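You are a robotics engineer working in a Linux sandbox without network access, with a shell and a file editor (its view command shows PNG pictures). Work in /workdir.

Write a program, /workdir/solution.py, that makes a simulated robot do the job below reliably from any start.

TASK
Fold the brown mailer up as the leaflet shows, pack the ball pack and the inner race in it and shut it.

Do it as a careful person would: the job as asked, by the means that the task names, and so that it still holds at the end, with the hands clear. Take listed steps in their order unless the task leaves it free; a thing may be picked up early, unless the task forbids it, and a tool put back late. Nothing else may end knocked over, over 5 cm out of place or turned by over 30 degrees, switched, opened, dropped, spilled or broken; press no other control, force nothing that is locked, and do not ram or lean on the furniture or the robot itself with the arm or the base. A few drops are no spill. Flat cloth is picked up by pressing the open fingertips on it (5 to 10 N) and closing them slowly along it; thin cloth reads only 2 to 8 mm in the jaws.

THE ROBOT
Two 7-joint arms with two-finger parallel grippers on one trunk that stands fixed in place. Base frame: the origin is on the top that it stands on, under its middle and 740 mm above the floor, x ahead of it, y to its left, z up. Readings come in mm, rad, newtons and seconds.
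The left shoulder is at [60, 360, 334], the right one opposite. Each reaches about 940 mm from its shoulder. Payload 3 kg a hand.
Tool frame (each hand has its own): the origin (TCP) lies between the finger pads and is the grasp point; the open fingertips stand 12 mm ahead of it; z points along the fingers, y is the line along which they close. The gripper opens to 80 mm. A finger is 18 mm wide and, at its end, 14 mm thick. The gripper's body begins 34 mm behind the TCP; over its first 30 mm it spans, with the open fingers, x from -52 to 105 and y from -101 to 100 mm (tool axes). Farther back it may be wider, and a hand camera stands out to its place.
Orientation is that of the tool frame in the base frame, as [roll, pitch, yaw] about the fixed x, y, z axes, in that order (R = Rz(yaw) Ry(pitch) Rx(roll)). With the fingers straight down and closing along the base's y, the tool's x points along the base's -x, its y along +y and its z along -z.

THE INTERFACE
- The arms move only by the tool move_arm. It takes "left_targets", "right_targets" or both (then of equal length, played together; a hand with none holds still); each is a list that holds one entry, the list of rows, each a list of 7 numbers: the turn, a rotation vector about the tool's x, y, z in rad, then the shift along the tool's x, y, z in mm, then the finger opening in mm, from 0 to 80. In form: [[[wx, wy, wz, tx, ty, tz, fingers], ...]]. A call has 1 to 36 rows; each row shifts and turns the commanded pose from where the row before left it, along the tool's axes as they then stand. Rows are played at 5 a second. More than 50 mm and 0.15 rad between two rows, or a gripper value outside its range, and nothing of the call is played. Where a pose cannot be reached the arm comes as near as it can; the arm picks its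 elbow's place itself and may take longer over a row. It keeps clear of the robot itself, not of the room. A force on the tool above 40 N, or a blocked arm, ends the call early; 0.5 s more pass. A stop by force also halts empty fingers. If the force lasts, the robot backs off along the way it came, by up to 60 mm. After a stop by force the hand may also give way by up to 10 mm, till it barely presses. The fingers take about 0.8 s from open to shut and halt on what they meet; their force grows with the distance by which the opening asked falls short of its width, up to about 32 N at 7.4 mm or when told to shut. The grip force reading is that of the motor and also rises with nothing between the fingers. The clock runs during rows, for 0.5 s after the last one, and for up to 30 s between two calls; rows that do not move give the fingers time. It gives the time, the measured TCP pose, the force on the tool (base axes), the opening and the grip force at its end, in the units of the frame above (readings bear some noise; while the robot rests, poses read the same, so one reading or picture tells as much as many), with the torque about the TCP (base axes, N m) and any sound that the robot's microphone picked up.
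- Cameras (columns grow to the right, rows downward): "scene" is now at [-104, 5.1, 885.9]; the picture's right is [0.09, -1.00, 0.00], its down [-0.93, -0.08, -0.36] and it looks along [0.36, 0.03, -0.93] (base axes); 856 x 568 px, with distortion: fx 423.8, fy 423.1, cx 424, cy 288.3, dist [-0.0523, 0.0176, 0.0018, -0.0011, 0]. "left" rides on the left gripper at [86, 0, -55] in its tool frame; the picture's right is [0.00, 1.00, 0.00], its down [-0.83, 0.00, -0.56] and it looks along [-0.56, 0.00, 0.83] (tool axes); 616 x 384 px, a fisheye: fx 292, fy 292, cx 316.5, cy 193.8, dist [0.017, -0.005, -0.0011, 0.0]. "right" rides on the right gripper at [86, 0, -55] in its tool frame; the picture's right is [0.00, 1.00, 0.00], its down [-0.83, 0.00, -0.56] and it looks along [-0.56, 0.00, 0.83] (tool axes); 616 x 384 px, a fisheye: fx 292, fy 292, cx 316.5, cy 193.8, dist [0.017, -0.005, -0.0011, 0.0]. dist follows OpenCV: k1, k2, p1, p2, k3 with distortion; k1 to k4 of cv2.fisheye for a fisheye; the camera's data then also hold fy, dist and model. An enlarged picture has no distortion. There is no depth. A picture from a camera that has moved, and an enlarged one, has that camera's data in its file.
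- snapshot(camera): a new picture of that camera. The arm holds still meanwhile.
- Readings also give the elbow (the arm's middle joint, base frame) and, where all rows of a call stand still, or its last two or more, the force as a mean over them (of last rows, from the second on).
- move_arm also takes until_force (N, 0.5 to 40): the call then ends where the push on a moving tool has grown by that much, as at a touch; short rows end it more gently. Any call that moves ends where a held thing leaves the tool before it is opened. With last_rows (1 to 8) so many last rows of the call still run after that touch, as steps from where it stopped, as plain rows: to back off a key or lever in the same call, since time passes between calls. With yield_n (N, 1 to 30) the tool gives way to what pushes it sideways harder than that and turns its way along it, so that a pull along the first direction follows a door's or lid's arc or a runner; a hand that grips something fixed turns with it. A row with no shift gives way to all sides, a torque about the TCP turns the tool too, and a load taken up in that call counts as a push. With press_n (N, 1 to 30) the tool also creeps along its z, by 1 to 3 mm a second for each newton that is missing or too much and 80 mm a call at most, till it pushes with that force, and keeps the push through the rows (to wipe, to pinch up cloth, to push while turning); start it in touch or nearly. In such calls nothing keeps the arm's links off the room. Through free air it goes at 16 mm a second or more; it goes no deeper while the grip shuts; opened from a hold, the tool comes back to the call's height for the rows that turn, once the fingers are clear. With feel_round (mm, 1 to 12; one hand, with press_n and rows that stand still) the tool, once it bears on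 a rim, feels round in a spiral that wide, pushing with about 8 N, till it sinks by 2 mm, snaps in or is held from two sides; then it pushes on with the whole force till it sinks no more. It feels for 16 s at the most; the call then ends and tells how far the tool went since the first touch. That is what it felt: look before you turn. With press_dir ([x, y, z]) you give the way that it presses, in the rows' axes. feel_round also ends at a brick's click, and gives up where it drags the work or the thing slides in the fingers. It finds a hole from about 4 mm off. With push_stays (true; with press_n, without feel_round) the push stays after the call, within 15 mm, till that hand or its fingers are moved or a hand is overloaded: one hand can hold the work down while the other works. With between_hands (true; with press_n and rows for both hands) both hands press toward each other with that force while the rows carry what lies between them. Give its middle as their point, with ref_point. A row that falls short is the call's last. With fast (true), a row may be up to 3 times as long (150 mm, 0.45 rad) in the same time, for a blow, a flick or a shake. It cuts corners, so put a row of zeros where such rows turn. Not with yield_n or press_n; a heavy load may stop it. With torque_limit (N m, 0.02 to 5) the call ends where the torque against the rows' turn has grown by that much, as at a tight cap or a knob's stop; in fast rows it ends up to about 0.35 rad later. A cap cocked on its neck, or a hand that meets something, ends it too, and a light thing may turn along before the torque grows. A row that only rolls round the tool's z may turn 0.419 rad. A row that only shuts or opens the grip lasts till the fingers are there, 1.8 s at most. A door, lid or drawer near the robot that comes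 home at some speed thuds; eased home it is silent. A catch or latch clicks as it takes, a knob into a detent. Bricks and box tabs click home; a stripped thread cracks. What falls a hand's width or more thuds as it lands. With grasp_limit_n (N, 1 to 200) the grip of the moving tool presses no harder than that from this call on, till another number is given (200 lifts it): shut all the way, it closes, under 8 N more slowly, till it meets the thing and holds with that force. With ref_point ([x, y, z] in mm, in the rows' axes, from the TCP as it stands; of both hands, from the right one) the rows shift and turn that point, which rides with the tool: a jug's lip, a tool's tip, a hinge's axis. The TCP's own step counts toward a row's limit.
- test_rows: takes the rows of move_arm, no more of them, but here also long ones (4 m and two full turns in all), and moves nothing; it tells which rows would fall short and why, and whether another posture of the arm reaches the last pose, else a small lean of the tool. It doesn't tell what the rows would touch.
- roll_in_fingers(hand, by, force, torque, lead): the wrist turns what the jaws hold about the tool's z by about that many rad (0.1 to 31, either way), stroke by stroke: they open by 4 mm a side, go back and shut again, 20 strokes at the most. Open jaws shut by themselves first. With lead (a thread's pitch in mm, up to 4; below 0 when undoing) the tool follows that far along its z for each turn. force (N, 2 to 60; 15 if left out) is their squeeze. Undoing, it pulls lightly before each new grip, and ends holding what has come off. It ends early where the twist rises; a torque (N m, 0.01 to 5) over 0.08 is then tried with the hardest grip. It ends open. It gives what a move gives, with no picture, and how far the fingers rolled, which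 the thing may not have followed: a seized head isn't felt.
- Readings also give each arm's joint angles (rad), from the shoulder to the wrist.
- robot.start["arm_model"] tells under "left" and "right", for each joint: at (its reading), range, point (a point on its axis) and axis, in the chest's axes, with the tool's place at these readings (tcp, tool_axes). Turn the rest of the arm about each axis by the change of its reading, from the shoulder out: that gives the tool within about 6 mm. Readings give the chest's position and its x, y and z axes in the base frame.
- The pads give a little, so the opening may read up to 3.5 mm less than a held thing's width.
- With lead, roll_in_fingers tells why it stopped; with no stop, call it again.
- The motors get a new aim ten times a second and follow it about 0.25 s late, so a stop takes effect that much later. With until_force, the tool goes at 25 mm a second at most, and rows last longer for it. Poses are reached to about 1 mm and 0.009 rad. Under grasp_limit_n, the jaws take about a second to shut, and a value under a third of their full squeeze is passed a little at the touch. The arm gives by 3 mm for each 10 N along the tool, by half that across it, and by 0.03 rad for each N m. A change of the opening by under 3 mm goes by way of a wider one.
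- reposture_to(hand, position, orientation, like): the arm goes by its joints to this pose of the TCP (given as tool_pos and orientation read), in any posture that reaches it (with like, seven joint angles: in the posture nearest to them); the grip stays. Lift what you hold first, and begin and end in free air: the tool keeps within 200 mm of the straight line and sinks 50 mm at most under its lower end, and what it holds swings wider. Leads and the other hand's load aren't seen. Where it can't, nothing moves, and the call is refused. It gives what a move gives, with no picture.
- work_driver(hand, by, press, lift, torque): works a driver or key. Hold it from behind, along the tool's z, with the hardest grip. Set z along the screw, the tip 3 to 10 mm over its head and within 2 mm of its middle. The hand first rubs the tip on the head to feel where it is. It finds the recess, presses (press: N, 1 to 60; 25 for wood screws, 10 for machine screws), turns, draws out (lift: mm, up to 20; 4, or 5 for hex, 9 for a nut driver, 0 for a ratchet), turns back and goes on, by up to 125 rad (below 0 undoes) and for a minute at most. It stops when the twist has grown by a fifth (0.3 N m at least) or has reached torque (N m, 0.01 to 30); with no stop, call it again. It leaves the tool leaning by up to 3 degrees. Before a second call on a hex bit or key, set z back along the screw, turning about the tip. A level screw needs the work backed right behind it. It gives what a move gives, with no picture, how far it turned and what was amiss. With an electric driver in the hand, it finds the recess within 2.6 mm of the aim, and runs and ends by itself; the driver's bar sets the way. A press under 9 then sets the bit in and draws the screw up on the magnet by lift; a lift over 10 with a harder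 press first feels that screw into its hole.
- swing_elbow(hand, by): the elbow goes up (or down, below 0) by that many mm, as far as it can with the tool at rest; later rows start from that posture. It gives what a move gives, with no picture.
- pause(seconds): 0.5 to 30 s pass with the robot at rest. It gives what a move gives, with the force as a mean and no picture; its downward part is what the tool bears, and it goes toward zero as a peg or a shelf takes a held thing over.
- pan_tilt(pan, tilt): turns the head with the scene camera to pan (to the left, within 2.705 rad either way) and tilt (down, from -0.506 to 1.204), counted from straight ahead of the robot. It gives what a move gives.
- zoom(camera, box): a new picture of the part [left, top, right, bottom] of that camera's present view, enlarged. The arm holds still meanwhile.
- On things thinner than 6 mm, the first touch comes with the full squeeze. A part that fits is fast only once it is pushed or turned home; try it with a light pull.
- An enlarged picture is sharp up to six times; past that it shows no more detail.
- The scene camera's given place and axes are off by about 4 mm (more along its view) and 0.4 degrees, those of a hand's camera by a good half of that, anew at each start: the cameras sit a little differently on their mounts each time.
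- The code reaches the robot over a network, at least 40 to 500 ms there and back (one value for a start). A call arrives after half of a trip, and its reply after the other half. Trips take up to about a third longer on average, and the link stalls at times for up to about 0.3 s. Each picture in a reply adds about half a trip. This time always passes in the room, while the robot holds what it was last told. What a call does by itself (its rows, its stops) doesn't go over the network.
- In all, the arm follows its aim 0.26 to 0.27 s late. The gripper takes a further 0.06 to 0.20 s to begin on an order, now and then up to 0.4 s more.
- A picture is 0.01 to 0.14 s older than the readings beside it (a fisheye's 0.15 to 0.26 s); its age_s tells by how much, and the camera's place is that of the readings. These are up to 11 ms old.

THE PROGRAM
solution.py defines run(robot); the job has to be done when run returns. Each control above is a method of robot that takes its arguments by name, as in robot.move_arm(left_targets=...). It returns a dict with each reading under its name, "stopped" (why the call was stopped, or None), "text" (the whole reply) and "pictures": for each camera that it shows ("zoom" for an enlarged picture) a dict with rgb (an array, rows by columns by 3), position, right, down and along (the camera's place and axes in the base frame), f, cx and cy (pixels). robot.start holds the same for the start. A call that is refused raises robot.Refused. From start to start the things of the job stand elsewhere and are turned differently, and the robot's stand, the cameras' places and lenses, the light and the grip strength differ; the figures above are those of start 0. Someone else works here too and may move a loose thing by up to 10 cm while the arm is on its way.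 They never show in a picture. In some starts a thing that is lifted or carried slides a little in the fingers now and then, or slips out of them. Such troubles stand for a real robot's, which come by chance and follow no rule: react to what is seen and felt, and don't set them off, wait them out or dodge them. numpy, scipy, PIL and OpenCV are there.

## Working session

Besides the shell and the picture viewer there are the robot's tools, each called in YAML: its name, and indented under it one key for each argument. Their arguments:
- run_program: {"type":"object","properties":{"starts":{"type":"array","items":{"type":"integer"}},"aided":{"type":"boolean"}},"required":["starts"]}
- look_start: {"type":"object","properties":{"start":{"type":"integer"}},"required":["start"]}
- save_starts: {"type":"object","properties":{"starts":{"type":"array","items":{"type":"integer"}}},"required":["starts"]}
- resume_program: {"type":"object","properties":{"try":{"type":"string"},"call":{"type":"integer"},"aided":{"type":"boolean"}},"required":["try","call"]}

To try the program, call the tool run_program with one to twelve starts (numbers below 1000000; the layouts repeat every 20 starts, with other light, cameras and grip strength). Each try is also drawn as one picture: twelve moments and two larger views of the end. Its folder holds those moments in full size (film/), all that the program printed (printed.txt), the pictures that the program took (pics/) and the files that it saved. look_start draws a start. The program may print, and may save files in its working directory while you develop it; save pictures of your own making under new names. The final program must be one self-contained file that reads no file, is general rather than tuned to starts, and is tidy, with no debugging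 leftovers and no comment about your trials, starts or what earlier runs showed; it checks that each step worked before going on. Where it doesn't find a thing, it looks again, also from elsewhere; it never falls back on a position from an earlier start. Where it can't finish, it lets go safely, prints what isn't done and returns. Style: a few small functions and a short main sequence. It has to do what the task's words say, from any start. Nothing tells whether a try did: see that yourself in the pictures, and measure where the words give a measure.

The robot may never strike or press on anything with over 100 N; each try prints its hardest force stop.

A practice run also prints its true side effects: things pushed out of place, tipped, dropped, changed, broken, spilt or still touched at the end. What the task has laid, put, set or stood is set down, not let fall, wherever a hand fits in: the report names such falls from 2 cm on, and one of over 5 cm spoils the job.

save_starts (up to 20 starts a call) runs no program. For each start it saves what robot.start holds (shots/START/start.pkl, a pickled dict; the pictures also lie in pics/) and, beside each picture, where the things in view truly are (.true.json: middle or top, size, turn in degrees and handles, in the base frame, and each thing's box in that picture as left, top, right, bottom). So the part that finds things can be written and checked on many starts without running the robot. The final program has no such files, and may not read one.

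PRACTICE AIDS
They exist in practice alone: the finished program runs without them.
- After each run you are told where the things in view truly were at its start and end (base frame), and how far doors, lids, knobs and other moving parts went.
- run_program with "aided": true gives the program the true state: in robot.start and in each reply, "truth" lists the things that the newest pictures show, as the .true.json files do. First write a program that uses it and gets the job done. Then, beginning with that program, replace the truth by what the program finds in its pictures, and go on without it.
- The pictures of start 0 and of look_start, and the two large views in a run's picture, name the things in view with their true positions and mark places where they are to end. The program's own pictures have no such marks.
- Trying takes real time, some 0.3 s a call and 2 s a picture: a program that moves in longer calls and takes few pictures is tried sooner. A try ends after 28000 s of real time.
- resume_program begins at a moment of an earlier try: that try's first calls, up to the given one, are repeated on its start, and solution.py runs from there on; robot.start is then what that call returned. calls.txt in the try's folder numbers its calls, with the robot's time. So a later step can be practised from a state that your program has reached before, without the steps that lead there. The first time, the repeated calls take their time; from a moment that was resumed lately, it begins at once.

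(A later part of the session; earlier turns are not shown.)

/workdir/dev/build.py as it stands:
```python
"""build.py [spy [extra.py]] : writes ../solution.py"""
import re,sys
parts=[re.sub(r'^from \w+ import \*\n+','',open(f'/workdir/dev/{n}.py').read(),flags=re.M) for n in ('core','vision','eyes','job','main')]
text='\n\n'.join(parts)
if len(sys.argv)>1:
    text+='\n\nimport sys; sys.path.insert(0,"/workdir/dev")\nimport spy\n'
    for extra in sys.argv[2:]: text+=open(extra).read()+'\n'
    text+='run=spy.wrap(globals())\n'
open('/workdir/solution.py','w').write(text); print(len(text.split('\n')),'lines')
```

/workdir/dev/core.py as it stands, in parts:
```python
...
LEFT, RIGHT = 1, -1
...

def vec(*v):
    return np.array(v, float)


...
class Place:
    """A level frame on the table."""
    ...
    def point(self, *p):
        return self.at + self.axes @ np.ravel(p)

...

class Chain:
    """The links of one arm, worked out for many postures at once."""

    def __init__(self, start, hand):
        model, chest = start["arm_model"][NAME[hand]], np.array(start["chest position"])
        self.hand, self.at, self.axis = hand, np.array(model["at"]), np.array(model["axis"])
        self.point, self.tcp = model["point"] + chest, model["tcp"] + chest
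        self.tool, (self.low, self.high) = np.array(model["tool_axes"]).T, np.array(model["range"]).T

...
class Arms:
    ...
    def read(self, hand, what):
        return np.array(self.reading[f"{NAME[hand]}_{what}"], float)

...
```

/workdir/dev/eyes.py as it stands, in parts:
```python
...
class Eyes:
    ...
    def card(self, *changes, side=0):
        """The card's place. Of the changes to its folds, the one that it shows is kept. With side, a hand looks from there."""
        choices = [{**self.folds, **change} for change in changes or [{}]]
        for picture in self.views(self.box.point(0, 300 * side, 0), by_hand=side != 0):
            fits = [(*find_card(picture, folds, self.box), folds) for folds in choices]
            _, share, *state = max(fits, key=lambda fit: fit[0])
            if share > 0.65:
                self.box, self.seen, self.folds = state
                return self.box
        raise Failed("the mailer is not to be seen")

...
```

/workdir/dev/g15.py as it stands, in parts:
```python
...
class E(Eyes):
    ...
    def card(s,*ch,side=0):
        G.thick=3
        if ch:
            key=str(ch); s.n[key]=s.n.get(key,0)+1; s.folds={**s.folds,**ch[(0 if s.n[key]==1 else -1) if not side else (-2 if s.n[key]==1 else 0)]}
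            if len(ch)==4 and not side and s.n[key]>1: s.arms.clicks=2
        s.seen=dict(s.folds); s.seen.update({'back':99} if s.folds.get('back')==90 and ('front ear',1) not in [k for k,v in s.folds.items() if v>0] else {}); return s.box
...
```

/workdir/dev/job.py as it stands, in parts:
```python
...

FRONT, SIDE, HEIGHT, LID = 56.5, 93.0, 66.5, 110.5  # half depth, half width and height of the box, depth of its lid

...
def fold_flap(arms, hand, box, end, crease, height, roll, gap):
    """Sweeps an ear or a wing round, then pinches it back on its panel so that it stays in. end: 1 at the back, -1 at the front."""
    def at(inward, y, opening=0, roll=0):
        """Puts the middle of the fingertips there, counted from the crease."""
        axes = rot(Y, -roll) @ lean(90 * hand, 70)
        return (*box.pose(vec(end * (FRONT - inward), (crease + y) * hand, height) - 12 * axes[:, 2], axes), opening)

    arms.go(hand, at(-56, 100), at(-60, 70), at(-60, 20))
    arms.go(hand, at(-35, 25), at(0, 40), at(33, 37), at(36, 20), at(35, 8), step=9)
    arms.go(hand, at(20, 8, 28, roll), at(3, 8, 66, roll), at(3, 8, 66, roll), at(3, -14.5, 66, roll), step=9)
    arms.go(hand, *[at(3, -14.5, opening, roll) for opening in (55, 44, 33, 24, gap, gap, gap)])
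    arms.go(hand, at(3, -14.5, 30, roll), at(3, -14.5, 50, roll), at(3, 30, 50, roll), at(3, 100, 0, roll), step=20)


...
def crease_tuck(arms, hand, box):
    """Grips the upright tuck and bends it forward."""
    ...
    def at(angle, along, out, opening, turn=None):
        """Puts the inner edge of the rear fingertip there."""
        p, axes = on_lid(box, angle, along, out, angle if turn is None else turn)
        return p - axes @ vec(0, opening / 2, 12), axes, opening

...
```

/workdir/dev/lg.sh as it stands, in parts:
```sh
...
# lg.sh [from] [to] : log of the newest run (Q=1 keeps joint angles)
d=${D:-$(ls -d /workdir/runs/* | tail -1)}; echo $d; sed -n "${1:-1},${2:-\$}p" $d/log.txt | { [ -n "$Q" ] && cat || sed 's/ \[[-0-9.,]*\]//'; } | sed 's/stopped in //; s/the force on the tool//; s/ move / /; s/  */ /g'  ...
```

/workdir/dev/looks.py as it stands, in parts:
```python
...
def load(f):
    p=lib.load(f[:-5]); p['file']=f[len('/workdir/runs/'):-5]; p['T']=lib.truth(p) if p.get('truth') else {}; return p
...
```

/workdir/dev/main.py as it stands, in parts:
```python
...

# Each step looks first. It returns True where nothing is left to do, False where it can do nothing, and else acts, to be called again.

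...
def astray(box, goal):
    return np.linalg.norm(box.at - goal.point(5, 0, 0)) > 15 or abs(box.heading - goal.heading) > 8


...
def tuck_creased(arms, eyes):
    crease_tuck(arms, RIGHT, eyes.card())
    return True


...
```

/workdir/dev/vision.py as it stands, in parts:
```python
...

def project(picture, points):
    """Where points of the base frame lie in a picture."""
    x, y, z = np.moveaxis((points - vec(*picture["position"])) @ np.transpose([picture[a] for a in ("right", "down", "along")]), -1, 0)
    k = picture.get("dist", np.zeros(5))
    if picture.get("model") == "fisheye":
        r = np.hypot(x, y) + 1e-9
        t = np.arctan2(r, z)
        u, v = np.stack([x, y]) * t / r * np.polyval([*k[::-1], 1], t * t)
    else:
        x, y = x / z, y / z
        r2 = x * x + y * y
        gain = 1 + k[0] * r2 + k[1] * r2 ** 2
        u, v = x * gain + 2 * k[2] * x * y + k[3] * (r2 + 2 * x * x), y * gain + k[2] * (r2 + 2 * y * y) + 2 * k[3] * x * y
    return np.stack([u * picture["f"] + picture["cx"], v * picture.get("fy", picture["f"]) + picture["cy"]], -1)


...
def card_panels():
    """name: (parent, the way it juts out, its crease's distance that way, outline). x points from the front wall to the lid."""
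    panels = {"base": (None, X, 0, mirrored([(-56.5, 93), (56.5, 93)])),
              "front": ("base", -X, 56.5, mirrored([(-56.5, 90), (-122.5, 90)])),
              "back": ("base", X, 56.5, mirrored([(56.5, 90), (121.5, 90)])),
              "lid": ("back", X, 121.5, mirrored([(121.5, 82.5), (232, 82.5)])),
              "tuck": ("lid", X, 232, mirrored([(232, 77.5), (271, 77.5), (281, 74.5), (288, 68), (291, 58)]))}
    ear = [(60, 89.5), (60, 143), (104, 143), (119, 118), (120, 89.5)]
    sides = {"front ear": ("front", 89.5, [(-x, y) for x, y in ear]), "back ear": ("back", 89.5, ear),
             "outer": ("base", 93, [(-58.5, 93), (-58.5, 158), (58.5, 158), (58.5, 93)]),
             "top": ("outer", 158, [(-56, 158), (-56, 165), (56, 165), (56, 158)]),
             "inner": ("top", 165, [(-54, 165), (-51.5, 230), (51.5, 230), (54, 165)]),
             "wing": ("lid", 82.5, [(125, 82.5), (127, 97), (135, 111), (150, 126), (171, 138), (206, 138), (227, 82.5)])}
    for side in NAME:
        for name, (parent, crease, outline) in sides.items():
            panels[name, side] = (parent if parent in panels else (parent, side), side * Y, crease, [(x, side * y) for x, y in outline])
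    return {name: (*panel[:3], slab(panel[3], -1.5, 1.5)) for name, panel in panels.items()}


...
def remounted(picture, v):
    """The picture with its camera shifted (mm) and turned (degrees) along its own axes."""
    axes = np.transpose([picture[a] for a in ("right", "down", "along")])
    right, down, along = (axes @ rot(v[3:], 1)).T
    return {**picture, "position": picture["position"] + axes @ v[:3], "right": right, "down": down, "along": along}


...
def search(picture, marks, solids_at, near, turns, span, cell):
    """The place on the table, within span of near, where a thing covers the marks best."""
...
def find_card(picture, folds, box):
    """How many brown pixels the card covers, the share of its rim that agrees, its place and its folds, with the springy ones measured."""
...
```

```bash
cd /workdir/dev; F='s/ \[[-0-9.,]*\]//; s/  */ /g; s/the force on the tool//'; awk '/== fold the left wing/,/== turn the box/' ../runs/063_start81/log.txt | grep CARD | sed "$F"; echo; awk '/== lock the left/,/== lock the right/' ../runs/063_start80/log.txt | grep "CARD\|look\|click\|seat" | sed "$F" | cut -c1-190; echo; awk '/== fold the right ears/,/== lock the left/' ../runs/063_start85/log.txt | sed "$F" | cut -c1-190 | head -36
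```

```text
 CARD [334.8 -0.5] 0.4 err [-1.2 -0.5 0.4] share 0.00 front74 back90 lbe84 rbe84 lfe84 rfe84 lou90 lto82 lin98 rou90 rto82 rin98 rwi97 lwi-3
 CARD [334. 0.7] -0.0 err [-1. -0.3 -0. ] share 0.00 front77 back89 lbe84 rbe84 lfe84 rfe84 lou90 lto82 lin98 rou90 rto82 rin98 rwi97 lwi92

167 0 zoom scene:533 look027 | @357,1,2 y267 t0
 CARD [356.2 -0.4] -3.4 err [-0.8 -1.4 -0.4] share 0.00 front45 back90 lbe84 rbe84 lfe84 rfe84
177 0 zoom scene:533 look028 | @363,2,2 y273 t0
 CARD [362.5 1. ] 2.9 err [-0.5 -1. -0.1] share 0.00 front45 back89 lbe84 rbe84 lfe84 rfe84
187 0 zoom scene:533 look029 | @355,2,2 y274 t0
 CARD [354.4 1.3] 3.7 err [-0.6 -0.7 -0.3] share 0.00 front46 back88 lbe84 rbe84 lfe84 rfe84
202 508 move seat_side:813 l p[382.9,77.5,40.2] F[0,-2,2] g36.3 r p[270.1,-25.6,41.9] F[2,2,1]T0.18 g2.6 G32 | li50 lo89 lt98 lfe89 rfe83 lbe89 F90 rbe81 B87 @351,6,2 y242 t0
203 510 move seat_side:814 l p[385.8,84.2,41.2] F[1,-3,7]T0.71 g16.0 r p[269.7,-25.7,41.9] F[0,0,-2]T0.27 g2.6 G23 G32 | li97 lo90 lt74 lfe90 rfe83 lbe90 F90 rbe81 B87 @350,6,2 y242 t0
204 512 move seat_side:815 l p[387.0,84.2,41.4] F[4,7,8]T0.56 g9.4 r p[268.4,-27.9,41.8] F[-7,-8,5] g2.8 G32 G32 | li111 lo90 lt69 lfe90 rfe83 lbe90 F90 rbe81 B87 @349,3,2 y242 t0
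205 516 move seat_side:816 l p[387.8,85.2,34.4] F[1,5,19]T0.22 g9.5 r p[269.3,-26.8,41.6] F[-4,-4,3] g2.9 G14 G32 heard: click, click | lo90 li97 lfe90 lt84 lbe90 rfe83 F90 rbe81 B87 @350,4,
206 518 move seat_side:817 l p[387.9,85.2,34.4] F[1,4,16]T0.48 g9.3 r p[269.3,-26.7,41.6] F[-3,-4,3] g2.4 G32 G32 | lo90 li97 lfe90 lt84 lbe90 rfe83 F90 rbe81 B87 @350,4,2 y242 t0
207 521 move seat_side:818 l p[388.3,86.7,34.6] F[0,0,0] g24.1 r p[270.2,-25.6,41.6] F[1,1,1] g2.9 G32 | lo90 li96 lfe90 lt84 lbe90 rfe83 F90 rbe81 B87 @350,5,2 y242 t0
208 524 move seat_side:819 l p[441.2,188.4,222.3] F[0,0,0] g40.2 r p[270.2,-25.6,41.6] F[-1,1,2]T0.21 g2.9 G32 | rfe83 F90 rbe81 B87 lfe90 li96 @351,5,2 y242 t0
214 0 zoom scene:533 look030 | @335,1,2 y270 t0
 CARD [334.1 -0.4] 0.0 err [-0.9 -1.4 0. ] share 0.00 front74 back87 lbe84 rbe84 lfe84 rfe84 lou90 lto82 lin98

== fold the right ears in
140 306 repo from_above:542 r p[386.8,-310.0,244.8] F[-1,1,-1] g70.5 | rbe-35 B88 F54 @305,3,2 y271 t0
142 0 snap from_hand:538 look025 | rbe-35 B88 F54 @305,3,2 y271 t0
143 309 repo views:551 r p[540.0,-384.9,490.4] F[1,1,0] g70.5 | @305,3,2 y271 t0
 CARD [303.7 3.7] 0.5 err [-1.3 0.7 -0.5] share 0.00 front56 back88 lbe84 rbe-35 lfe84
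144 0 zoom scene:533 look026 | @305,3,2 y271 t0
 CARD [304. 3.5] 0.4 err [-1. 0.5 -0.6] share 0.00 front50 back88 lbe84 rbe-35 lfe84
145 314 repo grip_front_w:681 l p[364.2,-57.3,319.9] F[0,0,0] g0.1 | B88 rbe-35 lbe84 F54 lfe87 @305,3,2 y271 t0
146 318 move grip_front_w:682 l p[226.3,30.8,35.2] F[-1,0,0] g56.0 | F54 lfe87 lbe84 B88 rbe-35 @305,3,2 y271 t0
147 320 move grip_front_w:684 l p[227.1,29.4,38.6] F[-1,1,3]T0.38 g2.9 G32 | F89 lfe87 lbe84 B87 rbe-35 @284,1,2 y270 t0
148 321 move grip_front_w:685 l p[227.0,29.4,38.6] F[0,0,3]T0.41 g2.9 G32 | F89 lfe87 lbe84 B87 rbe-35 @284,1,2 y270 t0
149 322 move grip_front_w:687 l p[227.0,29.4,38.6] F[1,0,5]T0.41 g2.9 G32 | F89 lfe87 lbe84 B87 rbe-35 @284,1,2 y270 t0
150 324 move slide:695 l p[240.5,11.1,38.8] F[0,0,2] g2.9 G32 | F89 lfe87 lbe84 B87 rbe-35 @304,13,2 y298 t0
151 326 repo fold_ears:758 r p[340.6,-207.2,149.5] F[0,-1,0] g70.5 | F89 lfe87 lbe84 B87 @305,13,2 y298 t0
152 328 move fold_flap:750 l p[240.7,11.0,38.8] F[-1,0,3]T0.24 g2.9 r p[253.9,-146.3,43.4] F[0,0,0] g0.0 G33 G25 | F89 lfe87 lbe84 B88 @305,13,2 y298 t0
153 332 move fold_flap:751 l p[240.0,11.4,38.8] F[-2,3,3] g2.9 r p[332.1,-90.3,42.6] F[2,-2,-2] g0.0 G32 G25 | rfe93 F89 lfe87 rbe-35 lbe84 B88 @304,13,2 y298 t0
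154 334 move fold_flap:752 l p[240.6,11.2,38.8] F[-1,1,2]T0.23 g2.9 r p[293.9,-86.7,42.3] F[1,0,0] g66.2 G32 | rfe124 F89 lfe87 lbe84 B88 rbe-35 @304,13,2 y298 t0
155 338 move fold_flap:753 l p[240.4,11.0,38.7] F[-2,0,4]T0.37 g2.4 r p[293.8,-86.2,42.4] F[0,1,-1] g11.4 G32 | rfe163 F89 lfe87 lbe84 B88 rbe-35 @304,12,2 y297 t0
156 341 move fold_flap:754 l p[240.6,11.1,38.7] F[0,0,2] g2.9 r p[348.5,-187.6,42.8] F[0,0,0] g0.1 G32 G25 | F89 lfe87 rfe85 lbe84 B88 rbe-35 @304,13,2 y298 t0
157 343 move fold_flap:750 l p[240.7,11.0,38.7] F[1,0,1]T0.17 g2.9 r p[460.5,-36.8,42.3] F[1,-1,0] g0.1 G32 G25 | F89 rbe-35 lfe87 lbe84 B88 rfe85 @305,13,2 y298 t0
158 347 move fold_flap:751 l p[240.6,11.3,38.7] F[-1,1,2] g2.9 r p[370.4,-70.7,43.5] F[1,-1,0] g0.1 G32 G25 | rbe91 F89 rfe85 lfe87 lbe84 B91 @305,13,2 y298 t0
159 350 move fold_flap:752 l p[239.0,12.3,38.5] F[-6,3,4]T0.60 g3.7 r p[391.0,-39.0,44.7] F[6,-4,-2]T0.39 g65.8 G32 | rbe109 F88 lfe87 rfe89 B58 lbe84 @303,20,2 y303 t0
160 353 move fold_flap:753 l p[239.5,12.2,38.5] F[-5,3,5]T0.53 g3.4 r p[389.5,-38.3,45.2] F[3,-5,3] g13.8 G32 | rbe127 F89 lfe87 rfe85 B70 lbe84 @303,19,2 y302 t0
161 355 move fold_flap:754 l p[240.7,11.0,38.5] F[0,0,2]T0.24 g2.8 r p[440.8,-136.5,43.8] F[-1,0,0] g0.1 G32 G23 | F89 lfe87 rbe68 lbe84 rfe85 B70 @304,13,2 y298 t0
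162 357 move fold_ears:761 l p[240.7,11.0,38.5] F[0,0,2]T0.26 g2.8 r p[439.8,-139.3,133.5] F[1,-1,0] g0.1 G32 G23 | F89 lfe87 lbe84 rfe85 B70 rbe68 @304,13,2 y298 t0
163 359 repo at_side:1040 r p[539.9,-384.8,489.9] F[-1,0,0] g0.1 | F89 lfe87 lbe84 rfe85 B71 rbe68 @304,13,2 y298 t0
164 362 move slide:695 l p[240.8,25.9,39.1] F[1,-1,1] g2.8 G32 | F89 lfe87 lbe84 rfe85 B72 rbe68 @298,-2,2 y270 t0
165 364 move let_go:702 l p[240.7,28.1,40.9] F[-1,-1,-1] g69.6 | F54 lfe87 rfe85 lbe84 B74 rbe68 @304,-2,2 y269 t0
166 367 move leave_at:708 l p[356.4,-59.8,325.7] F[0,1,0] g69.6 | rbe68 B74 rfe85 lbe84 F54 lfe87 @304,-2,2 y269 t0
167 369 repo leave_at:709 l p[539.8,385.2,490.1] F[1,-1,1] g69.6 | @304,-2,2 y269 t0
168 372 repo from_above:542 r p[387.2,-309.7,244.7] F[0,0,0] g0.1 | rbe68 rfe85 B74 F54 @304,-2,2 y269 t0
170 0 snap from_hand:538 look027 | rbe68 rfe85 B74 F54 @304,-2,2 y269 t0
171 375 repo views:551 r p[540.2,-384.0,489.4] F[0,0,0] g0.1 | @304,-2,2 y269 t0
172 379 repo from_above:542 r p[367.2,-170.8,305.6] F[0,0,0] g0.1 | rbe68 rfe85 B74 F54 lbe84 @304,-2,2 y269 t0
174 0 snap from_hand:538 look028 | rbe68 rfe85 B74 F54 lbe84 @304,-2,2 y269 t0
175 383 repo views:551 r p[540.7,-383.5,489.5] F[1,0,0] g0.1 | @304,-2,2 y269 t0
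```

```bash
cd /workdir/dev; cat > rel.py <<'E'
import re,glob,sys
import numpy as np
A=[];B=[]
for d in sorted(sum([glob.glob('/workdir/runs/%s_start*'%r) for r in sys.argv[1:]],[])):
    L=open(d+'/log.txt').read().split('\n')
    def st(l):
        m=re.search(r'@(-?\d+),(-?\d+),(-?\d+) y(\d+)',l); return np.array([int(x) for x in m.groups()]),int((re.search(r'\bF(-?\d+)',l.split('|')[-1]) or [0,'0'])[1])
    for i,l in enumerate(L):
        if 'move let_go' in l and 'slide' in L[i-1]:
            (a,_),(b,f)=st(L[i-1]),st(L[i+1])
            if abs(a[3]-270)<5 and abs(a[1])<10: (A if f<65 else B).append([a[0],*(b-a)[[0,1,3]]])
for v in A,B:
    v=np.array(v); print(len(v),'dx',np.percentile(v[:,1],[0,5,25,50,75,95,100]),'dy',v[:,2].min(),v[:,2].max(),'turn',v[:,3].min(),v[:,3].max(),'| edge350 dx max',v[v[:,0]<315,1].max())
E
python rel.py 059 060 061 063
```

```text
72 dx [ 5.   6.   8.   9.   9.  14.8 26. ] dy -2 2 turn -3 4 | edge350 dx max 12
137 dx [-1. -1.  0.  0.  0.  1.  1.] dy -1 1 turn -1 1 | edge350 dx max 0
```

```bash
cd /workdir/dev; export OMP_NUM_THREADS=1; python - <<'E'
def sub(f,a,b):
    s=open(f).read(); assert s.count(a)==1,(f,a,s.count(a)); open(f,'w').write(s.replace(a,b))
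sub('main.py','goal.point(5, 0, 0)) > 15','goal.point(12, 0, 0)) > 22')
sub('job.py','at(20, 8, 28, roll), at(3, 8, 66, roll), at(3, 8, 66, roll)','at(22, 14, 28, roll), at(3, 14, 66, roll), at(3, 14, 66, roll)')
sub('eyes.py','''            fits = [(*find_card(picture, folds, self.box), folds) for folds in choices]
            _, share, *state = max(fits, key=lambda fit: fit[0])
            if share > 0.65:
                self.box, self.seen, self.folds = state
                return self.box
''','''            _, share, box, seen = max((find_card(picture, folds, self.box) for folds in choices), key=lambda fit: fit[0])
            if share > 0.65:
                self.box, self.seen = box, seen
                self.folds = min(choices, key=lambda folds: sum(abs(folds.get(name, 0) - seen[name]) for name in seen))
                return box
''')
E
cat > wl.py <<'E'
"""seen against true angles of the springy folds"""
import re,glob,sys,collections
import numpy as np
R=collections.defaultdict(list)
for d in sorted(sum([glob.glob('/workdir/runs/%s_start*'%r) for r in sys.argv[1:]],[])):
    T={}
    for l in open(d+'/log.txt'):
        if l.startswith('=='): step=l[3:].strip(); n=0
        elif '|' in l: T.update({k:int(v) for k,v in re.findall(r'\b(F|B|L|T|lw|rw)(-?\d+)',l.split('|')[-1])})
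        elif 'CARD' in l:
            S={k:int(v) for k,v in re.findall(r'\b(front|back|lid|lwi|rwi)(-?\d+)',l)}; n+=1
            for st,k,t in ('raise the front wall','front','F'),('raise the back wall','back','B'),('fold the right wing','rwi','rw'),('fold the left wing','lwi','lw'),('shut the lid','lid','L'):
                if step==st and k in S and (n>1 or k=='lid'): R[k,n>1].append((S[k],T.get(t,0),d[-2:]))
for k,v in R.items():
    a=np.array([x[:2] for x in v]); print(k,len(v),'seen',a[:,0].min(),a[:,0].max(),'true',a[:,1].min(),a[:,1].max(),sorted(v)[:5])
E
python wl.py 059 061 063
```

```text
('front', True) 28 seen 51 58 true 46 56 [(51, 46, '80'), (53, 50, '81'), (55, 52, '77'), (55, 53, '78'), (55, 53, '82')]
('back', True) 28 seen 95 97 true 94 96 [(95, 94, '87'), (96, 94, '61'), (96, 94, '67'), (96, 94, '71'), (96, 94, '77')]
('rwi', True) 28 seen 88 100 true 86 98 [(88, 86, '64'), (90, 88, '82'), (91, 88, '79'), (91, 89, '95'), (92, 90, '68')]
('lwi', True) 28 seen 90 98 true 89 97 [(90, 89, '68'), (90, 89, '89'), (91, 90, '67'), (91, 90, '93'), (92, 90, '81')]
('lid', False) 28 seen 0 1 true 5 9 [(0, 5, '65'), (0, 7, '61'), (0, 7, '71'), (0, 7, '78'), (0, 8, '62')]
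('lid', True) 31 seen 80 90 true 91 91 [(80, 91, '81'), (81, 91, '81'), (81, 91, '81'), (89, 91, '81'), (90, 91, '60')]
```

```bash
cd /workdir/dev; export OMP_NUM_THREADS=1; cat > v19.py <<'E'
from looks import *
import sys
for d in sorted(glob.glob('/workdir/runs/06[13]_start*'))[int(sys.argv[1])::2]:
    out=[]
    for p in [load(f) for f in sorted(glob.glob(d+'/look*.json'))[-7:]]:
        if ('tuck_creased' in p['tag'] or 'lid_shut' in p['tag']) and len(out)<2:
            q=remounted(p,np.array(p['state']['mounts']['scene'],float)); folds={**eval(p['state']['folds']),('wing',1):93}; box=Place(*p['state']['box'])
            f=[find_card(q,{**folds,'tuck':t},box) for t in (0,40)]; b=max(f,key=lambda x:x[0])
            out.append('%s -> %.0f (%.2f)'%([int(x[3]['tuck']) for x in f],b[3]['tuck'],b[1]))
    print(d[-2:],*out,sep='   ',flush=True)
E
(python v19.py 0) & (python v19.py 1); wait
```

```text
65   [-1, 28] -> -1 (0.90)   [35, 35] -> 35 (0.98)
64   [0, 99] -> -1 (0.94)   [36, 36] -> 36 (0.96)
72   [0, 109] -> -1 (0.95)   [36, 36] -> 36 (0.98)
68   [0, 103] -> -0 (0.94)   [36, 36] -> 36 (1.00)
79   [9, 9] -> 10 (0.97)   [36, 36] -> 36 (0.96)
78   [0, 0] -> -0 (0.95)   [36, 36] -> 36 (1.00)
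81   [-1, 112] -> -1 (0.98)   [37, 37] -> 37 (0.97)
80   [0, 104] -> -1 (0.97)   [35, 35] -> 35 (0.99)
83   [0, 110] -> -1 (0.90)   [35, 35] -> 36 (0.96)
82   [0, 102] -> -1 (0.94)   [35, 35] -> 35 (0.96)
86   [0, 106] -> -1 (0.94)   [35, 35] -> 36 (1.00)
85   [0, 33] -> -0 (0.94)   [36, 36] -> 36 (0.99)
89   [0, 108] -> -0 (0.90)   [36, 36] -> 36 (1.00)
87   [-1, 111] -> -1 (0.90)   [35, 35] -> 36 (0.98)
91   [0, 0] -> -1 (0.99)   [34, 34] -> 35 (0.99)
90   [0, 107] -> -1 (0.95)   [36, 36] -> 36 (0.99)
95   [0, 105] -> -1 (0.95)   [36, 36] -> 37 (0.96)
93   [0, 0] -> -1 (0.94)   [36, 36] -> 36 (0.97)
```

```bash
cd /workdir/dev; export OMP_NUM_THREADS=1; python - <<'E'
def sub(f,a,b):
    s=open(f).read(); assert s.count(a)==1,(f,a,s.count(a)); open(f,'w').write(s.replace(a,b))
sub('main.py','''    crease_tuck(arms, RIGHT, eyes.card())
    return True
''','''    box = eyes.card({"tuck": 0}, {"tuck": 40})
    if eyes.seen["tuck"] > 22:
        return True
    crease_tuck(arms, RIGHT, box)
''')
sub('core.py','import re\n','''"""Folds the brown mailer up, packs the inner race and the ball pack in it and shuts it.

Flat card can only be got under where it juts out, so the work is done at the table's edge.
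Lengths are in mm and angles in degrees. In the box's frame, x points from the front wall to the lid.
"""
import re
''')
sub('core.py','def vec(*v):','# ---- Geometry ----\n\n\ndef vec(*v):')
sub('core.py','class Chain:','# ---- Moving the arms ----\n\n\nclass Chain:')
sub('vision.py','def project(picture, points):','# ---- Finding things in pictures ----\n\n\ndef project(picture, points):')
sub('vision.py',""" outline). x points from the front wall to the lid.""",""" outline).""")
sub('job.py','FRONT, SIDE, HEIGHT, LID =','# ---- Handling the card and the items ----\n\nFRONT, SIDE, HEIGHT, LID =')
sub('main.py','''# Each step looks first. It returns True where nothing is left to do, False where it can do nothing, and else acts, to be called again.''','''# ---- The steps ----
# Each looks first. It returns True where nothing is left to do and False where it can do nothing.
# Else it acts, and is called again to check the outcome.''')
E
sed -i 's/(0 if s.n\[key\]==1 else -1) if not side/(0 if s.n[key]==1 else -1) if not side/' g15.py
python build.py; python - <<'E'
import ast,re
s=open('/workdir/solution.py').read(); t=ast.parse(s)
names=[n.name for n in ast.walk(t) if isinstance(n,(ast.FunctionDef,ast.ClassDef))]+[x.id for n in t.body if isinstance(n,ast.Assign) for x in ast.walk(n.targets[0]) if isinstance(x,ast.Name)]
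print('unused',[n for n in names if len(re.findall(r'\b%s\b'%n,s))<2])
print('longest fn',sorted([(n.end_lineno-n.lineno+1,n.name) for n in ast.walk(t) if isinstance(n,ast.FunctionDef)])[-4:], 'lines>130',sum(len(l)>130 for l in s.split('\n')))
print([l for l in s.split('\n') if re.search(r'open\(|truth|spy|debug|TODO',l)])
E
(python g15.py 400 | tail -2) & (python g15.py 350 | tail -2); wait; cp ../solution.py solution_064.py
```

```text
1172 lines
unused ['run']
longest fn [(20, 'shut_lid'), (21, 'go'), (21, 'grip_front_wall'), (24, 'raise_back_wall')] lines>130 28
[]
The mailer is folded, packed and shut.
{'l stops': (11, 'carry:279'), 'r stops': (7, 'hold_down:30')}
The mailer is folded, packed and shut.
{'l stops': (5, 'carry:288'), 'r mast': (2, 'slide:105'), 'l cell': (13, 'raise_back:138'), 'r stops': (3, 'carry:288')}
```

```bash
cd /workdir; wc -l solution.py; cmp solution.py dev/solution_064.py && echo same; ls runs | tail -5; cat dev/last.py
```

```text
1171 solution.py
same
063_start89
063_start90
063_start91
063_start93
063_start95
"""last.py RUN : open packed box (before turning) and the last zoom of each try, cropped round the box"""
import glob,sys,cv2,numpy as np
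ims=[]
for d in sorted(glob.glob('/workdir/runs/%s_start*'%sys.argv[1])):
    Z=sorted(glob.glob(d+'/pics/*zoom*.png')) or sorted(glob.glob(d+'/look*.png'))
    for f in Z[-5],Z[-1]:
        im=cv2.imread(f); b=im.astype(float); m=np.uint8((b[...,2]-b[...,0])/(b[...,2]+b[...,0]+10)>0.2)
        n,l,st,c=cv2.connectedComponentsWithStats(m); k=1+np.argmax(st[1:,4]); x,y,w,h,_=st[k]; r=int(max(w,h)*.58)
        crop=cv2.resize(cv2.getRectSubPix(im,(2*r,2*r),(float(x+w/2),float(y+h/2))),(250,250),interpolation=cv2.INTER_CUBIC)
        crop=np.uint8(255*(crop/255.)**0.75); cv2.putText(crop,d.split('start')[1],(4,16),0,.55,(0,255,255),1); ims.append(crop)
cols=min(6,len(ims)); ims+=[ims[0]*0]*(-len(ims)%cols)
cv2.imwrite('/workdir/pics/last_%s.png'%sys.argv[1],np.vstack([np.hstack(ims[i:i+cols]) for i in range(0,len(ims),cols)]))
```

```bash
cd /workdir; sed -n 1,420p solution.py
```

```text
"""Folds the brown mailer up, packs the inner race and the ball pack in it and shuts it.

Flat card can only be got under where it juts out, so the work is done at the table's edge.
Lengths are in mm and angles in degrees. In the box's frame, x points from the front wall to the lid.
"""
import re
from contextlib import suppress
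from functools import partial

import numpy as np
import cv2
from scipy.ndimage import map_coordinates
from scipy.optimize import least_squares
from scipy.spatial.transform import Rotation

X, Y, Z = np.eye(3)
LEFT, RIGHT = 1, -1
NAME = {LEFT: "left", RIGHT: "right"}
DOWN = np.diag([-1.0, 1.0, -1.0])
FOOT = np.array([60.0, 360.0, 0.0])  # of the left arm
CELL = 538  # from the middle to the cell's side walls
STIFFNESS = 3.1  # N for each mm that a hand is pressed down


class Failed(Exception):
    """A step did not do what it should."""


# ---- Geometry ----


def vec(*v):
    return np.array(v, float)


def rot(axis, degrees):
    return Rotation.from_rotvec(np.radians(degrees) * axis).as_matrix()


def lean(azimuth, pitch):
    """Fingers down, the wrist leaning by pitch toward azimuth, the camera on the other side."""
    return rot(Z, azimuth) @ rot(Y, pitch) @ DOWN


def between(a, b, step, turn):
    """Poses on the straight way from pose a to pose b, without a."""
    w = Rotation.from_matrix(a[1].T @ b[1]).as_rotvec()
    n = int(max(1, np.ceil(np.linalg.norm(b[0] - a[0]) / step), np.ceil(np.linalg.norm(w) / turn)))
    return [(a[0] + (b[0] - a[0]) * k / n, a[1] @ Rotation.from_rotvec(w * k / n).as_matrix())
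            for k in range(1, n + 1)]


def padded(lists):
    """The lists, made equally long by repeating their last entries."""
    count = max(map(len, lists.values()))
    return {key: entries + entries[-1:] * (count - len(entries)) for key, entries in lists.items()}


class Place:
    """A level frame on the table."""

    def __init__(self, x, y, heading):
        self.at, self.heading, self.axes = vec(x, y, 0), (heading + 180) % 360 - 180, rot(Z, heading)

    def point(self, *p):
        return self.at + self.axes @ np.ravel(p)

    def local(self, p):
        return (p - self.at) @ self.axes

    def pose(self, p, axes):
        return self.point(p), self.axes @ axes

    def shifted(self, x):
        return Place(*self.point(x, 0, 0)[:2], self.heading)

    def turned(self, degrees):
        return Place(*self.at[:2], self.heading + degrees)


# ---- Moving the arms ----


class Chain:
    """The links of one arm, worked out for many postures at once."""

    def __init__(self, start, hand):
        model, chest = start["arm_model"][NAME[hand]], np.array(start["chest position"])
        self.hand, self.at, self.axis = hand, np.array(model["at"]), np.array(model["axis"])
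        self.point, self.tcp = model["point"] + chest, model["tcp"] + chest
        self.tool, (self.low, self.high) = np.array(model["tool_axes"]).T, np.array(model["range"]).T

    def place(self, q):
        turn, shift, points, axes = np.tile(np.eye(3), (len(q), 1, 1)), 0, [], []
        for j in range(7):
            points.append(turn @ self.point[j] + shift)
            axes.append(turn @ self.axis[j])
            turn = turn @ Rotation.from_rotvec(np.outer(q[:, j] - self.at[j], self.axis[j])).as_matrix()
            shift = points[-1] - turn @ self.point[j]
        return np.stack(points, 1), np.stack(axes, 1), turn @ self.tcp + shift, turn @ self.tool

    def follow(self, q, pose, steps):
        """Goes to a pose with the least turning of the joints, as the arm itself does."""
        for _ in range(steps):
            points, axes, p, tool = self.place(q)
            miss = np.hstack([(pose[0] - p) / 300, Rotation.from_matrix(pose[1] @ tool.transpose(0, 2, 1)).as_rotvec()])
            jacobian = np.concatenate([np.cross(axes, p[:, None] - points) / 300, axes], 2)
            change = jacobian @ np.linalg.solve(jacobian.transpose(0, 2, 1) @ jacobian + 1e-4 * np.eye(6), miss[..., None])
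            q = q + change[..., 0] / np.maximum(1, abs(change).max(1) / 0.4)
        return q, np.linalg.norm(miss, axis=1)

    def balls(self, q):
        """Middles and radii of balls that fill the arm, from the upper arm to the hand."""
        points, axes, p, tool = self.place(q)
        elbow, wrist, flange, along = points[:, 3], points[:, 4], points[:, 6], tool[..., 2]
        fore = axes[:, 4] * np.sign(((wrist - elbow) * axes[:, 4]).sum(1, keepdims=True))
        bulge, over = 70 * axes[:, 5], flange - 135 * along
        balls = [((points[:, 1] + points[:, 2]) / 2, 62), (points[:, 2], 60), (elbow + 62 * axes[:, 3], 56), (elbow - 62 * axes[:, 3], 56),
                 (wrist - 290 * fore, 58), (wrist - 170 * fore + 0.8 * bulge, 48), (wrist + bulge, 52), (wrist - bulge / 6, 52),
                 ((wrist + over) / 2 - bulge / 5, 46), (over, 48), (flange - 85 * along, 46), (flange - 30 * along, 46)]
        balls += [(p + tool @ ball[:3], ball[3]) for ball in ([0, 75, -62, 28], [0, -75, -62, 28], [0, 0, -55, 36], [94, 0, -66, 24])]
        return np.stack([ball[0] for ball in balls], 1), vec(*[ball[1] for ball in balls])

    def gaps(self, q, others):
        """Clearances in mm to all that the arm has to keep off. others: the other arm's balls and the x of the table's edge."""
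        (middles, radii), (other_middles, other_radii, edge) = self.balls(q), others
        x, y, z = np.moveaxis(middles, 2, 0)
        foot = np.hypot(np.hypot(x - FOOT[0], abs(y) - FOOT[1]), np.maximum(z - 334, 0))
        apart = np.linalg.norm(middles[:, :, None] - other_middles, axis=3) - radii[:, None] - other_radii
        return {"cell": CELL - abs(y) - radii,
                "post": np.hypot(x - 425, y + CELL) - 35 - radii,
                "mast": np.hypot(x, y) - 45 - radii,
                "leaflet": np.maximum(x + 96, z - 400) - radii,
                "table": (np.maximum(z, x - edge - 12) - radii)[:, :12] + 10,
                "foot": (foot - radii - vec(*[80] * 12, 112, 112, 112, 80))[:, 4:],
                "elbow": y[:, 2:4] * self.hand - np.minimum(110, y[:, 14:15] * self.hand + 220),
                "twist": 150 * (1.7 - abs(q[:, 2:3])),
                "stops": 150 * np.minimum(q - self.low, self.high - q),
                "arm": apart.min(2),
                "forearms": apart[:, 4:8, 4:8].min(2) - 55}

    def free_rows(self, q, poses):
        """Through how many of the poses the arm can go before it meets a wall of the cell."""
        for count, pose in enumerate(poses):
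            q, _ = self.follow(q, pose, 3)
            middles, radii = self.balls(q)
            if np.max(abs(middles[..., 1]) + radii) > CELL:
                return count
        return len(poses)

    def room(self, q, others):
        return np.stack([gap.min(1) for gap in self.gaps(q, others).values()])

    def best_posture(self, now, poses, others, count):
        """The posture at the first pose that leaves most room on the way there and through the other poses, and that room."""
        seeds = np.random.default_rng(0).uniform([-1.3, 0, -1.3, 1.8, -1.4, 0.3, -3.4], [1.6, 0.8, 1.6, 2.8, 1.4, 1.8, 1.9], (count, 7))
        first, miss = self.follow(np.vstack([now, seeds]), poses[0], 25)
        first = first[miss < 0.003]
        if not len(first):
            return None, -np.inf
        rooms, start = [], self.place(now[None])[2]
        for share in np.linspace(0.15, 1, 7):
            q = now + share * (first - now)
            astray = np.linalg.norm(self.place(q)[2] - start - share * (poses[0][0] - start), axis=1)
            rooms.append([*self.room(q, others) + max(0.4 - share, 0) * 60, 110 - astray])
        q = first
        for a, b in zip(poses, poses[1:]):
            for pose in between(a, b, 40, 0.2):
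                q, miss = self.follow(q, pose, 3)
                rooms.append([*self.room(q, others), 45 - 3000 * np.maximum(miss - 0.003, 0)])
        room = 45 - np.linalg.norm(np.maximum(45 - np.min(rooms, 0), 0), 4, axis=0)
        best = np.argmax(room - 2 * np.linalg.norm(first - now, axis=1) - 3 * abs(first[:, 2]))
        return first[best], room[best]


class Arms:
    """Keeps the commanded poses and plays ways through (position, axes[, opening]) stops."""

    def __init__(self, robot):
        self.robot, self.reading = robot, robot.start
        self.chain = {h: Chain(robot.start, h) for h in NAME}
        self.aim = {h: self.pose(h) for h in NAME}
        self.opening = {h: float(np.clip(self.read(h, "finger_gap"), 0, 80)) for h in NAME}
        self.holding, self.clicks, self.edge = set(), 0, 450

    def read(self, hand, what):
        return np.array(self.reading[f"{NAME[hand]}_{what}"], float)

    def pose(self, hand):
        return self.read(hand, "tool_pos"), Rotation.from_euler("xyz", self.read(hand, "orientation")).as_matrix()

    def track(self, hand, stops, step, turn):
        """One (position, axes, opening) for each row."""
        track = [(*self.aim[hand], self.opening[hand])]
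        for stop in stops:
            way, gap = between(track[-1], stop, step, turn), track[-1][2]
            gaps = np.linspace(gap, stop[2] if len(stop) > 2 else gap, len(way) + 1)[1:]
            track += [(*pose, gap) for pose, gap in zip(way, gaps)]
        return track[1:]

    def rows(self, hand, track):
        steps = zip([self.aim[hand], *track], track)
        return [[[*Rotation.from_matrix(a[1].T @ b[1]).as_rotvec().tolist(), *((b[0] - a[0]) @ a[1]).tolist(), float(b[2])] for a, b in steps]]

    def reaches(self, hand, poses):
        rows = self.rows(hand, [(*pose, 80) for pose in poses])
        return "every row is in reach" in self.robot.test_rows(**{f"{NAME[hand]}_targets": rows})["text"]

    def send(self, tracks, options):
        """Plays rows and returns why they were stopped, if they were."""
        self.reading = self.robot.move_arm(**{f"{NAME[h]}_targets": self.rows(h, t) for h, t in tracks.items()}, **options)
        self.clicks += self.reading["text"].count("click")
        stopped = self.reading["stopped"] or ("out of reach" if "out of reach" in self.reading["text"] else "")
        for h, t in tracks.items():
            self.aim[h], self.opening[h] = t[-1][:2], t[-1][2]
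        self.aim.update({h: self.pose(h) for h in NAME if stopped or h not in tracks})
        if any(self.read(h, "finger_gap") < 1 for h in self.holding):
            raise Failed("what a hand held has slipped out")
        return stopped

    def resumed(self, tracks, row):
        """The tracks from a row on, with a gentle way there from where the hands have stopped."""
        ways = {h: between(self.aim[h], t[row], 1.5, 0.03) for h, t in tracks.items()}
        return {h: [(*pose, tracks[h][row][2]) for pose in way] + tracks[h][row:] for h, way in padded(ways).items()}

    def go(self, hand, *stops, step=40, turn=0.13, jolts=2, **options):
        """Moves a hand while the other keeps its hold, going on after a short jolt. Returns whether a touch that was asked for ended it."""
        tracks = {h: [(*self.aim[h], self.opening[h])] for h in self.holding}
        tracks = padded({**tracks, hand: self.track(hand, stops, step, turn)})
        while tracks[hand]:
            count = self.chain[hand].free_rows(self.read(hand, "joint angles")[None], tracks[hand][:36])
            if not count:
                raise Failed("the arm is too near the wall")
            stopped = self.send({h: t[:count] for h, t in tracks.items()}, options)
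            row = re.search(r"row (\d+).*(passed its limit|left the tool)", stopped)
            if "as much as was asked" in stopped:
                return True
            if not stopped:
                tracks = {h: t[count:] for h, t in tracks.items()}
            elif not row or jolts < 0.1:
                raise Failed(stopped)
            elif "limit" in row[2]:
                tracks, jolts = self.resumed(tracks, max(int(row[1]) - 2, 0)), jolts - 1
            else:
                tracks, jolts = self.resumed(tracks, min(int(row[1]), len(tracks[hand]) - 1)), jolts - 0.2
        return False

    def shifted(self, hand, *by):
        return self.aim[hand][0] + np.ravel(by), self.aim[hand][1]

    def fingers(self, hand, opening, **options):
        self.go(hand, *[(*self.aim[hand], opening)] * 4, **options)
        return float(self.read(hand, "finger_gap"))

    def touch_down(self, hand, depth, force=2.5):
        if not self.go(hand, self.shifted(hand, 0, 0, -depth), step=0.7, until_force=force):
            raise Failed("nothing under the fingers")

    def press(self, hand, force):
        """Bears down on what the hand touches, and keeps that up while the other hand works."""
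        self.go(hand, self.shifted(hand, 0, 0, -force / STIFFNESS), step=0.7)
        self.holding.add(hand)

    def plan(self, hand, poses, count=160):
        others = *self.chain[-hand].balls(self.read(-hand, "joint angles")[None]), self.edge
        return self.chain[hand].best_posture(self.read(hand, "joint angles"), poses, others, count)

    def prepare(self, hand, pose, *later):
        """Goes to a pose through free air, in a posture that suits the later ones."""
        like, _ = self.plan(hand, [pose, *later])
        if like is None:
            raise Failed("a pose is out of reach")
        for _ in range(3):
            self.reading = self.robot.reposture_to(hand=NAME[hand], position=pose[0].tolist(), like=like.tolist(),
                                                   orientation=Rotation.from_matrix(pose[1]).as_euler("xyz").tolist())
            stopped = self.reading["stopped"] or ""
            self.aim.update({h: self.pose(h) for h in NAME if stopped or h not in self.holding})
            if f"({NAME[-hand]} hand)" not in stopped:
                break
        if stopped:
            raise Failed(stopped)

    def rest(self, *hands):
        for hand in hands:
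            self.prepare(hand, (vec(540, 385 * hand, 490), DOWN))


def fingertip(axes, toward, opening=0):
    """From the TCP to the fingers' corner that stands out most in a direction."""
    side = np.tanh(6 * (toward @ axes))
    return axes @ vec(8 * side[0], (13 + opening / 2) * side[1], 11.5)


# ---- Finding things in pictures ----


def project(picture, points):
    """Where points of the base frame lie in a picture."""
    x, y, z = np.moveaxis((points - vec(*picture["position"])) @ np.transpose([picture[a] for a in ("right", "down", "along")]), -1, 0)
    k = picture.get("dist", np.zeros(5))
    if picture.get("model") == "fisheye":
        r = np.hypot(x, y) + 1e-9
        t = np.arctan2(r, z)
        u, v = np.stack([x, y]) * t / r * np.polyval([*k[::-1], 1], t * t)
    else:
        x, y = x / z, y / z
        r2 = x * x + y * y
        gain = 1 + k[0] * r2 + k[1] * r2 ** 2
        u, v = x * gain + 2 * k[2] * x * y + k[3] * (r2 + 2 * x * x), y * gain + k[2] * (r2 + 2 * y * y) + 2 * k[3] * x * y
    return np.stack([u * picture["f"] + picture["cx"], v * picture.get("fy", picture["f"]) + picture["cy"]], -1)


def grid(xs, ys, z=0):
    return np.stack(np.meshgrid(xs, ys, [z], indexing="ij"), -1)[:, :, 0]


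def top_view(picture, image, points):
    """What an image of the picture shows at a grid of points."""
    return cv2.remap(np.float32(image), np.float32(project(picture, points)), None, cv2.INTER_LINEAR)


def mirrored(half):
    return half + [(x, -y) for x, y in half[::-1]]


def slab(outline, *heights):
    """Points round the rim of a flat solid."""
    sides = zip(outline, np.roll(outline, -1, 0))
    rim = np.vstack([np.linspace(a, b, 1 + int(np.linalg.norm(b - a) / 9), endpoint=False) for a, b in sides])
    return np.array([(*p, z) for z in heights for p in rim])


def card_panels():
    """name: (parent, the way it juts out, its crease's distance that way, outline)."""
    panels = {"base": (None, X, 0, mirrored([(-56.5, 93), (56.5, 93)])),
              "front": ("base", -X, 56.5, mirrored([(-56.5, 90), (-122.5, 90)])),
              "back": ("base", X, 56.5, mirrored([(56.5, 90), (121.5, 90)])),
              "lid": ("back", X, 121.5, mirrored([(121.5, 82.5), (232, 82.5)])),
              "tuck": ("lid", X, 232, mirrored([(232, 77.5), (271, 77.5), (281, 74.5), (288, 68), (291, 58)]))}
    ear = [(60, 89.5), (60, 143), (104, 143), (119, 118), (120, 89.5)]
    sides = {"front ear": ("front", 89.5, [(-x, y) for x, y in ear]), "back ear": ("back", 89.5, ear),
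             "outer": ("base", 93, [(-58.5, 93), (-58.5, 158), (58.5, 158), (58.5, 93)]),
             "top": ("outer", 158, [(-56, 158), (-56, 165), (56, 165), (56, 158)]),
             "inner": ("top", 165, [(-54, 165), (-51.5, 230), (51.5, 230), (54, 165)]),
             "wing": ("lid", 82.5, [(125, 82.5), (127, 97), (135, 111), (150, 126), (171, 138), (206, 138), (227, 82.5)])}
    for side in NAME:
        for name, (parent, crease, outline) in sides.items():
            panels[name, side] = (parent if parent in panels else (parent, side), side * Y, crease, [(x, side * y) for x, y in outline])
    return {name: (*panel[:3], slab(panel[3], -1.5, 1.5)) for name, panel in panels.items()}


PANELS = card_panels()
SPRINGY = {"front": 10, "back": 15, "lid": 6, "tuck": 15, ("wing", LEFT): 15, ("wing", RIGHT): 15}


def card_solids(box, folds):
    """The corners of each panel, in the base frame; folds gives the creases' angles."""
    frames, solids = {None: (box.at + 1.5 * Z, box.axes)}, []
    for name, (parent, way, crease, outline) in PANELS.items():
        origin, axes = frames[parent]
        turn = axes @ rot(np.cross(way, Z), folds[name]) if folds.get(name) else axes
        frames[name] = origin + (axes - turn) @ way * crease, turn
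        solids.append(frames[name][0] + outline @ turn.T)
    return solids


def balanced(picture):
    """The picture's colours, with the grey table as 1, 1, 1."""
    table = top_view(picture, picture["rgb"], grid(range(60, 380, 8), range(-480, 480, 8))).reshape(-1, 3)
    table = table[table.min(1) > 8]
    tint = table[:, 0] / (table[:, 0] + table[:, 2])
    table = table[tint <= np.percentile(tint, 25) + 0.04]
    table = table[table.sum(1) <= np.percentile(table.sum(1), 55)]
    return cv2.GaussianBlur(picture["rgb"].astype(np.float32), (0, 0), 0.7) / np.median(table, 0)


def warmth(picture):
    red, _, blue = np.moveaxis(balanced(picture), 2, 0)
    return (red - blue) / (red + blue + 0.2)


def brown(picture):
    """1 where the picture is brown, -1 where it is not."""
    return np.clip((warmth(picture) - 0.13) / 0.06, -1, 1)


def silhouette(picture, solids):
    shape = np.zeros(picture["rgb"].shape[:2], np.uint8)
    for solid in solids:
        cv2.fillConvexPoly(shape, cv2.convexHull(np.round(16 * project(picture, solid)).astype(np.int32)), 255, cv2.LINE_AA, 4)
    return shape


def distances(marks):
    """How many pixels each point lies outside the part where the marks are over zero."""
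    fine = np.uint8(cv2.resize(np.float32(marks), None, fx=3, fy=3) > 0)
    outside, inside = (cv2.distanceTransform(part, cv2.DIST_L2, 5) for part in (1 - fine, fine))
    return cv2.resize(outside - inside, marks.shape[::-1], interpolation=cv2.INTER_AREA) / 3


def sample(image, pixels, beyond=50):
    return map_coordinates(image, pixels.T[::-1], float, order=1, cval=beyond)


def match_rims(marks, views, spreads):
    """The changes v, of about the given spreads, that lay the rims of views(v), pairs of picture and solids, on the rims of the marks."""
    fields, count = [distances(part) for part in marks], len(spreads)
    spreads = np.hstack([spreads, [0.7] * len(marks)])

    def misses(v):
        parts = zip(fields, views(v[:count]), rims, v[count:])
        return np.hstack([sample(field, project(picture, np.vstack(solids)[rim])) + blur for field, (picture, solids), rim, blur in parts])

    v = 0 * spreads
    for width in 16, 6, 2, 1.2:
        rims = [sample(cv2.blur(silhouette(picture, solids), (5, 5)), project(picture, np.vstack(solids)), 255) < 200 for picture, solids in views(v[:count])]
        v = least_squares(lambda v: np.hstack([width * np.tanh(misses(v) / width), v / spreads]), v, x_scale=spreads, ftol=1e-3, max_nfev=12).x
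    agrees = abs(misses(v)) < 2
    return v[:count], agrees.sum() / max(agrees.size, 1)
```

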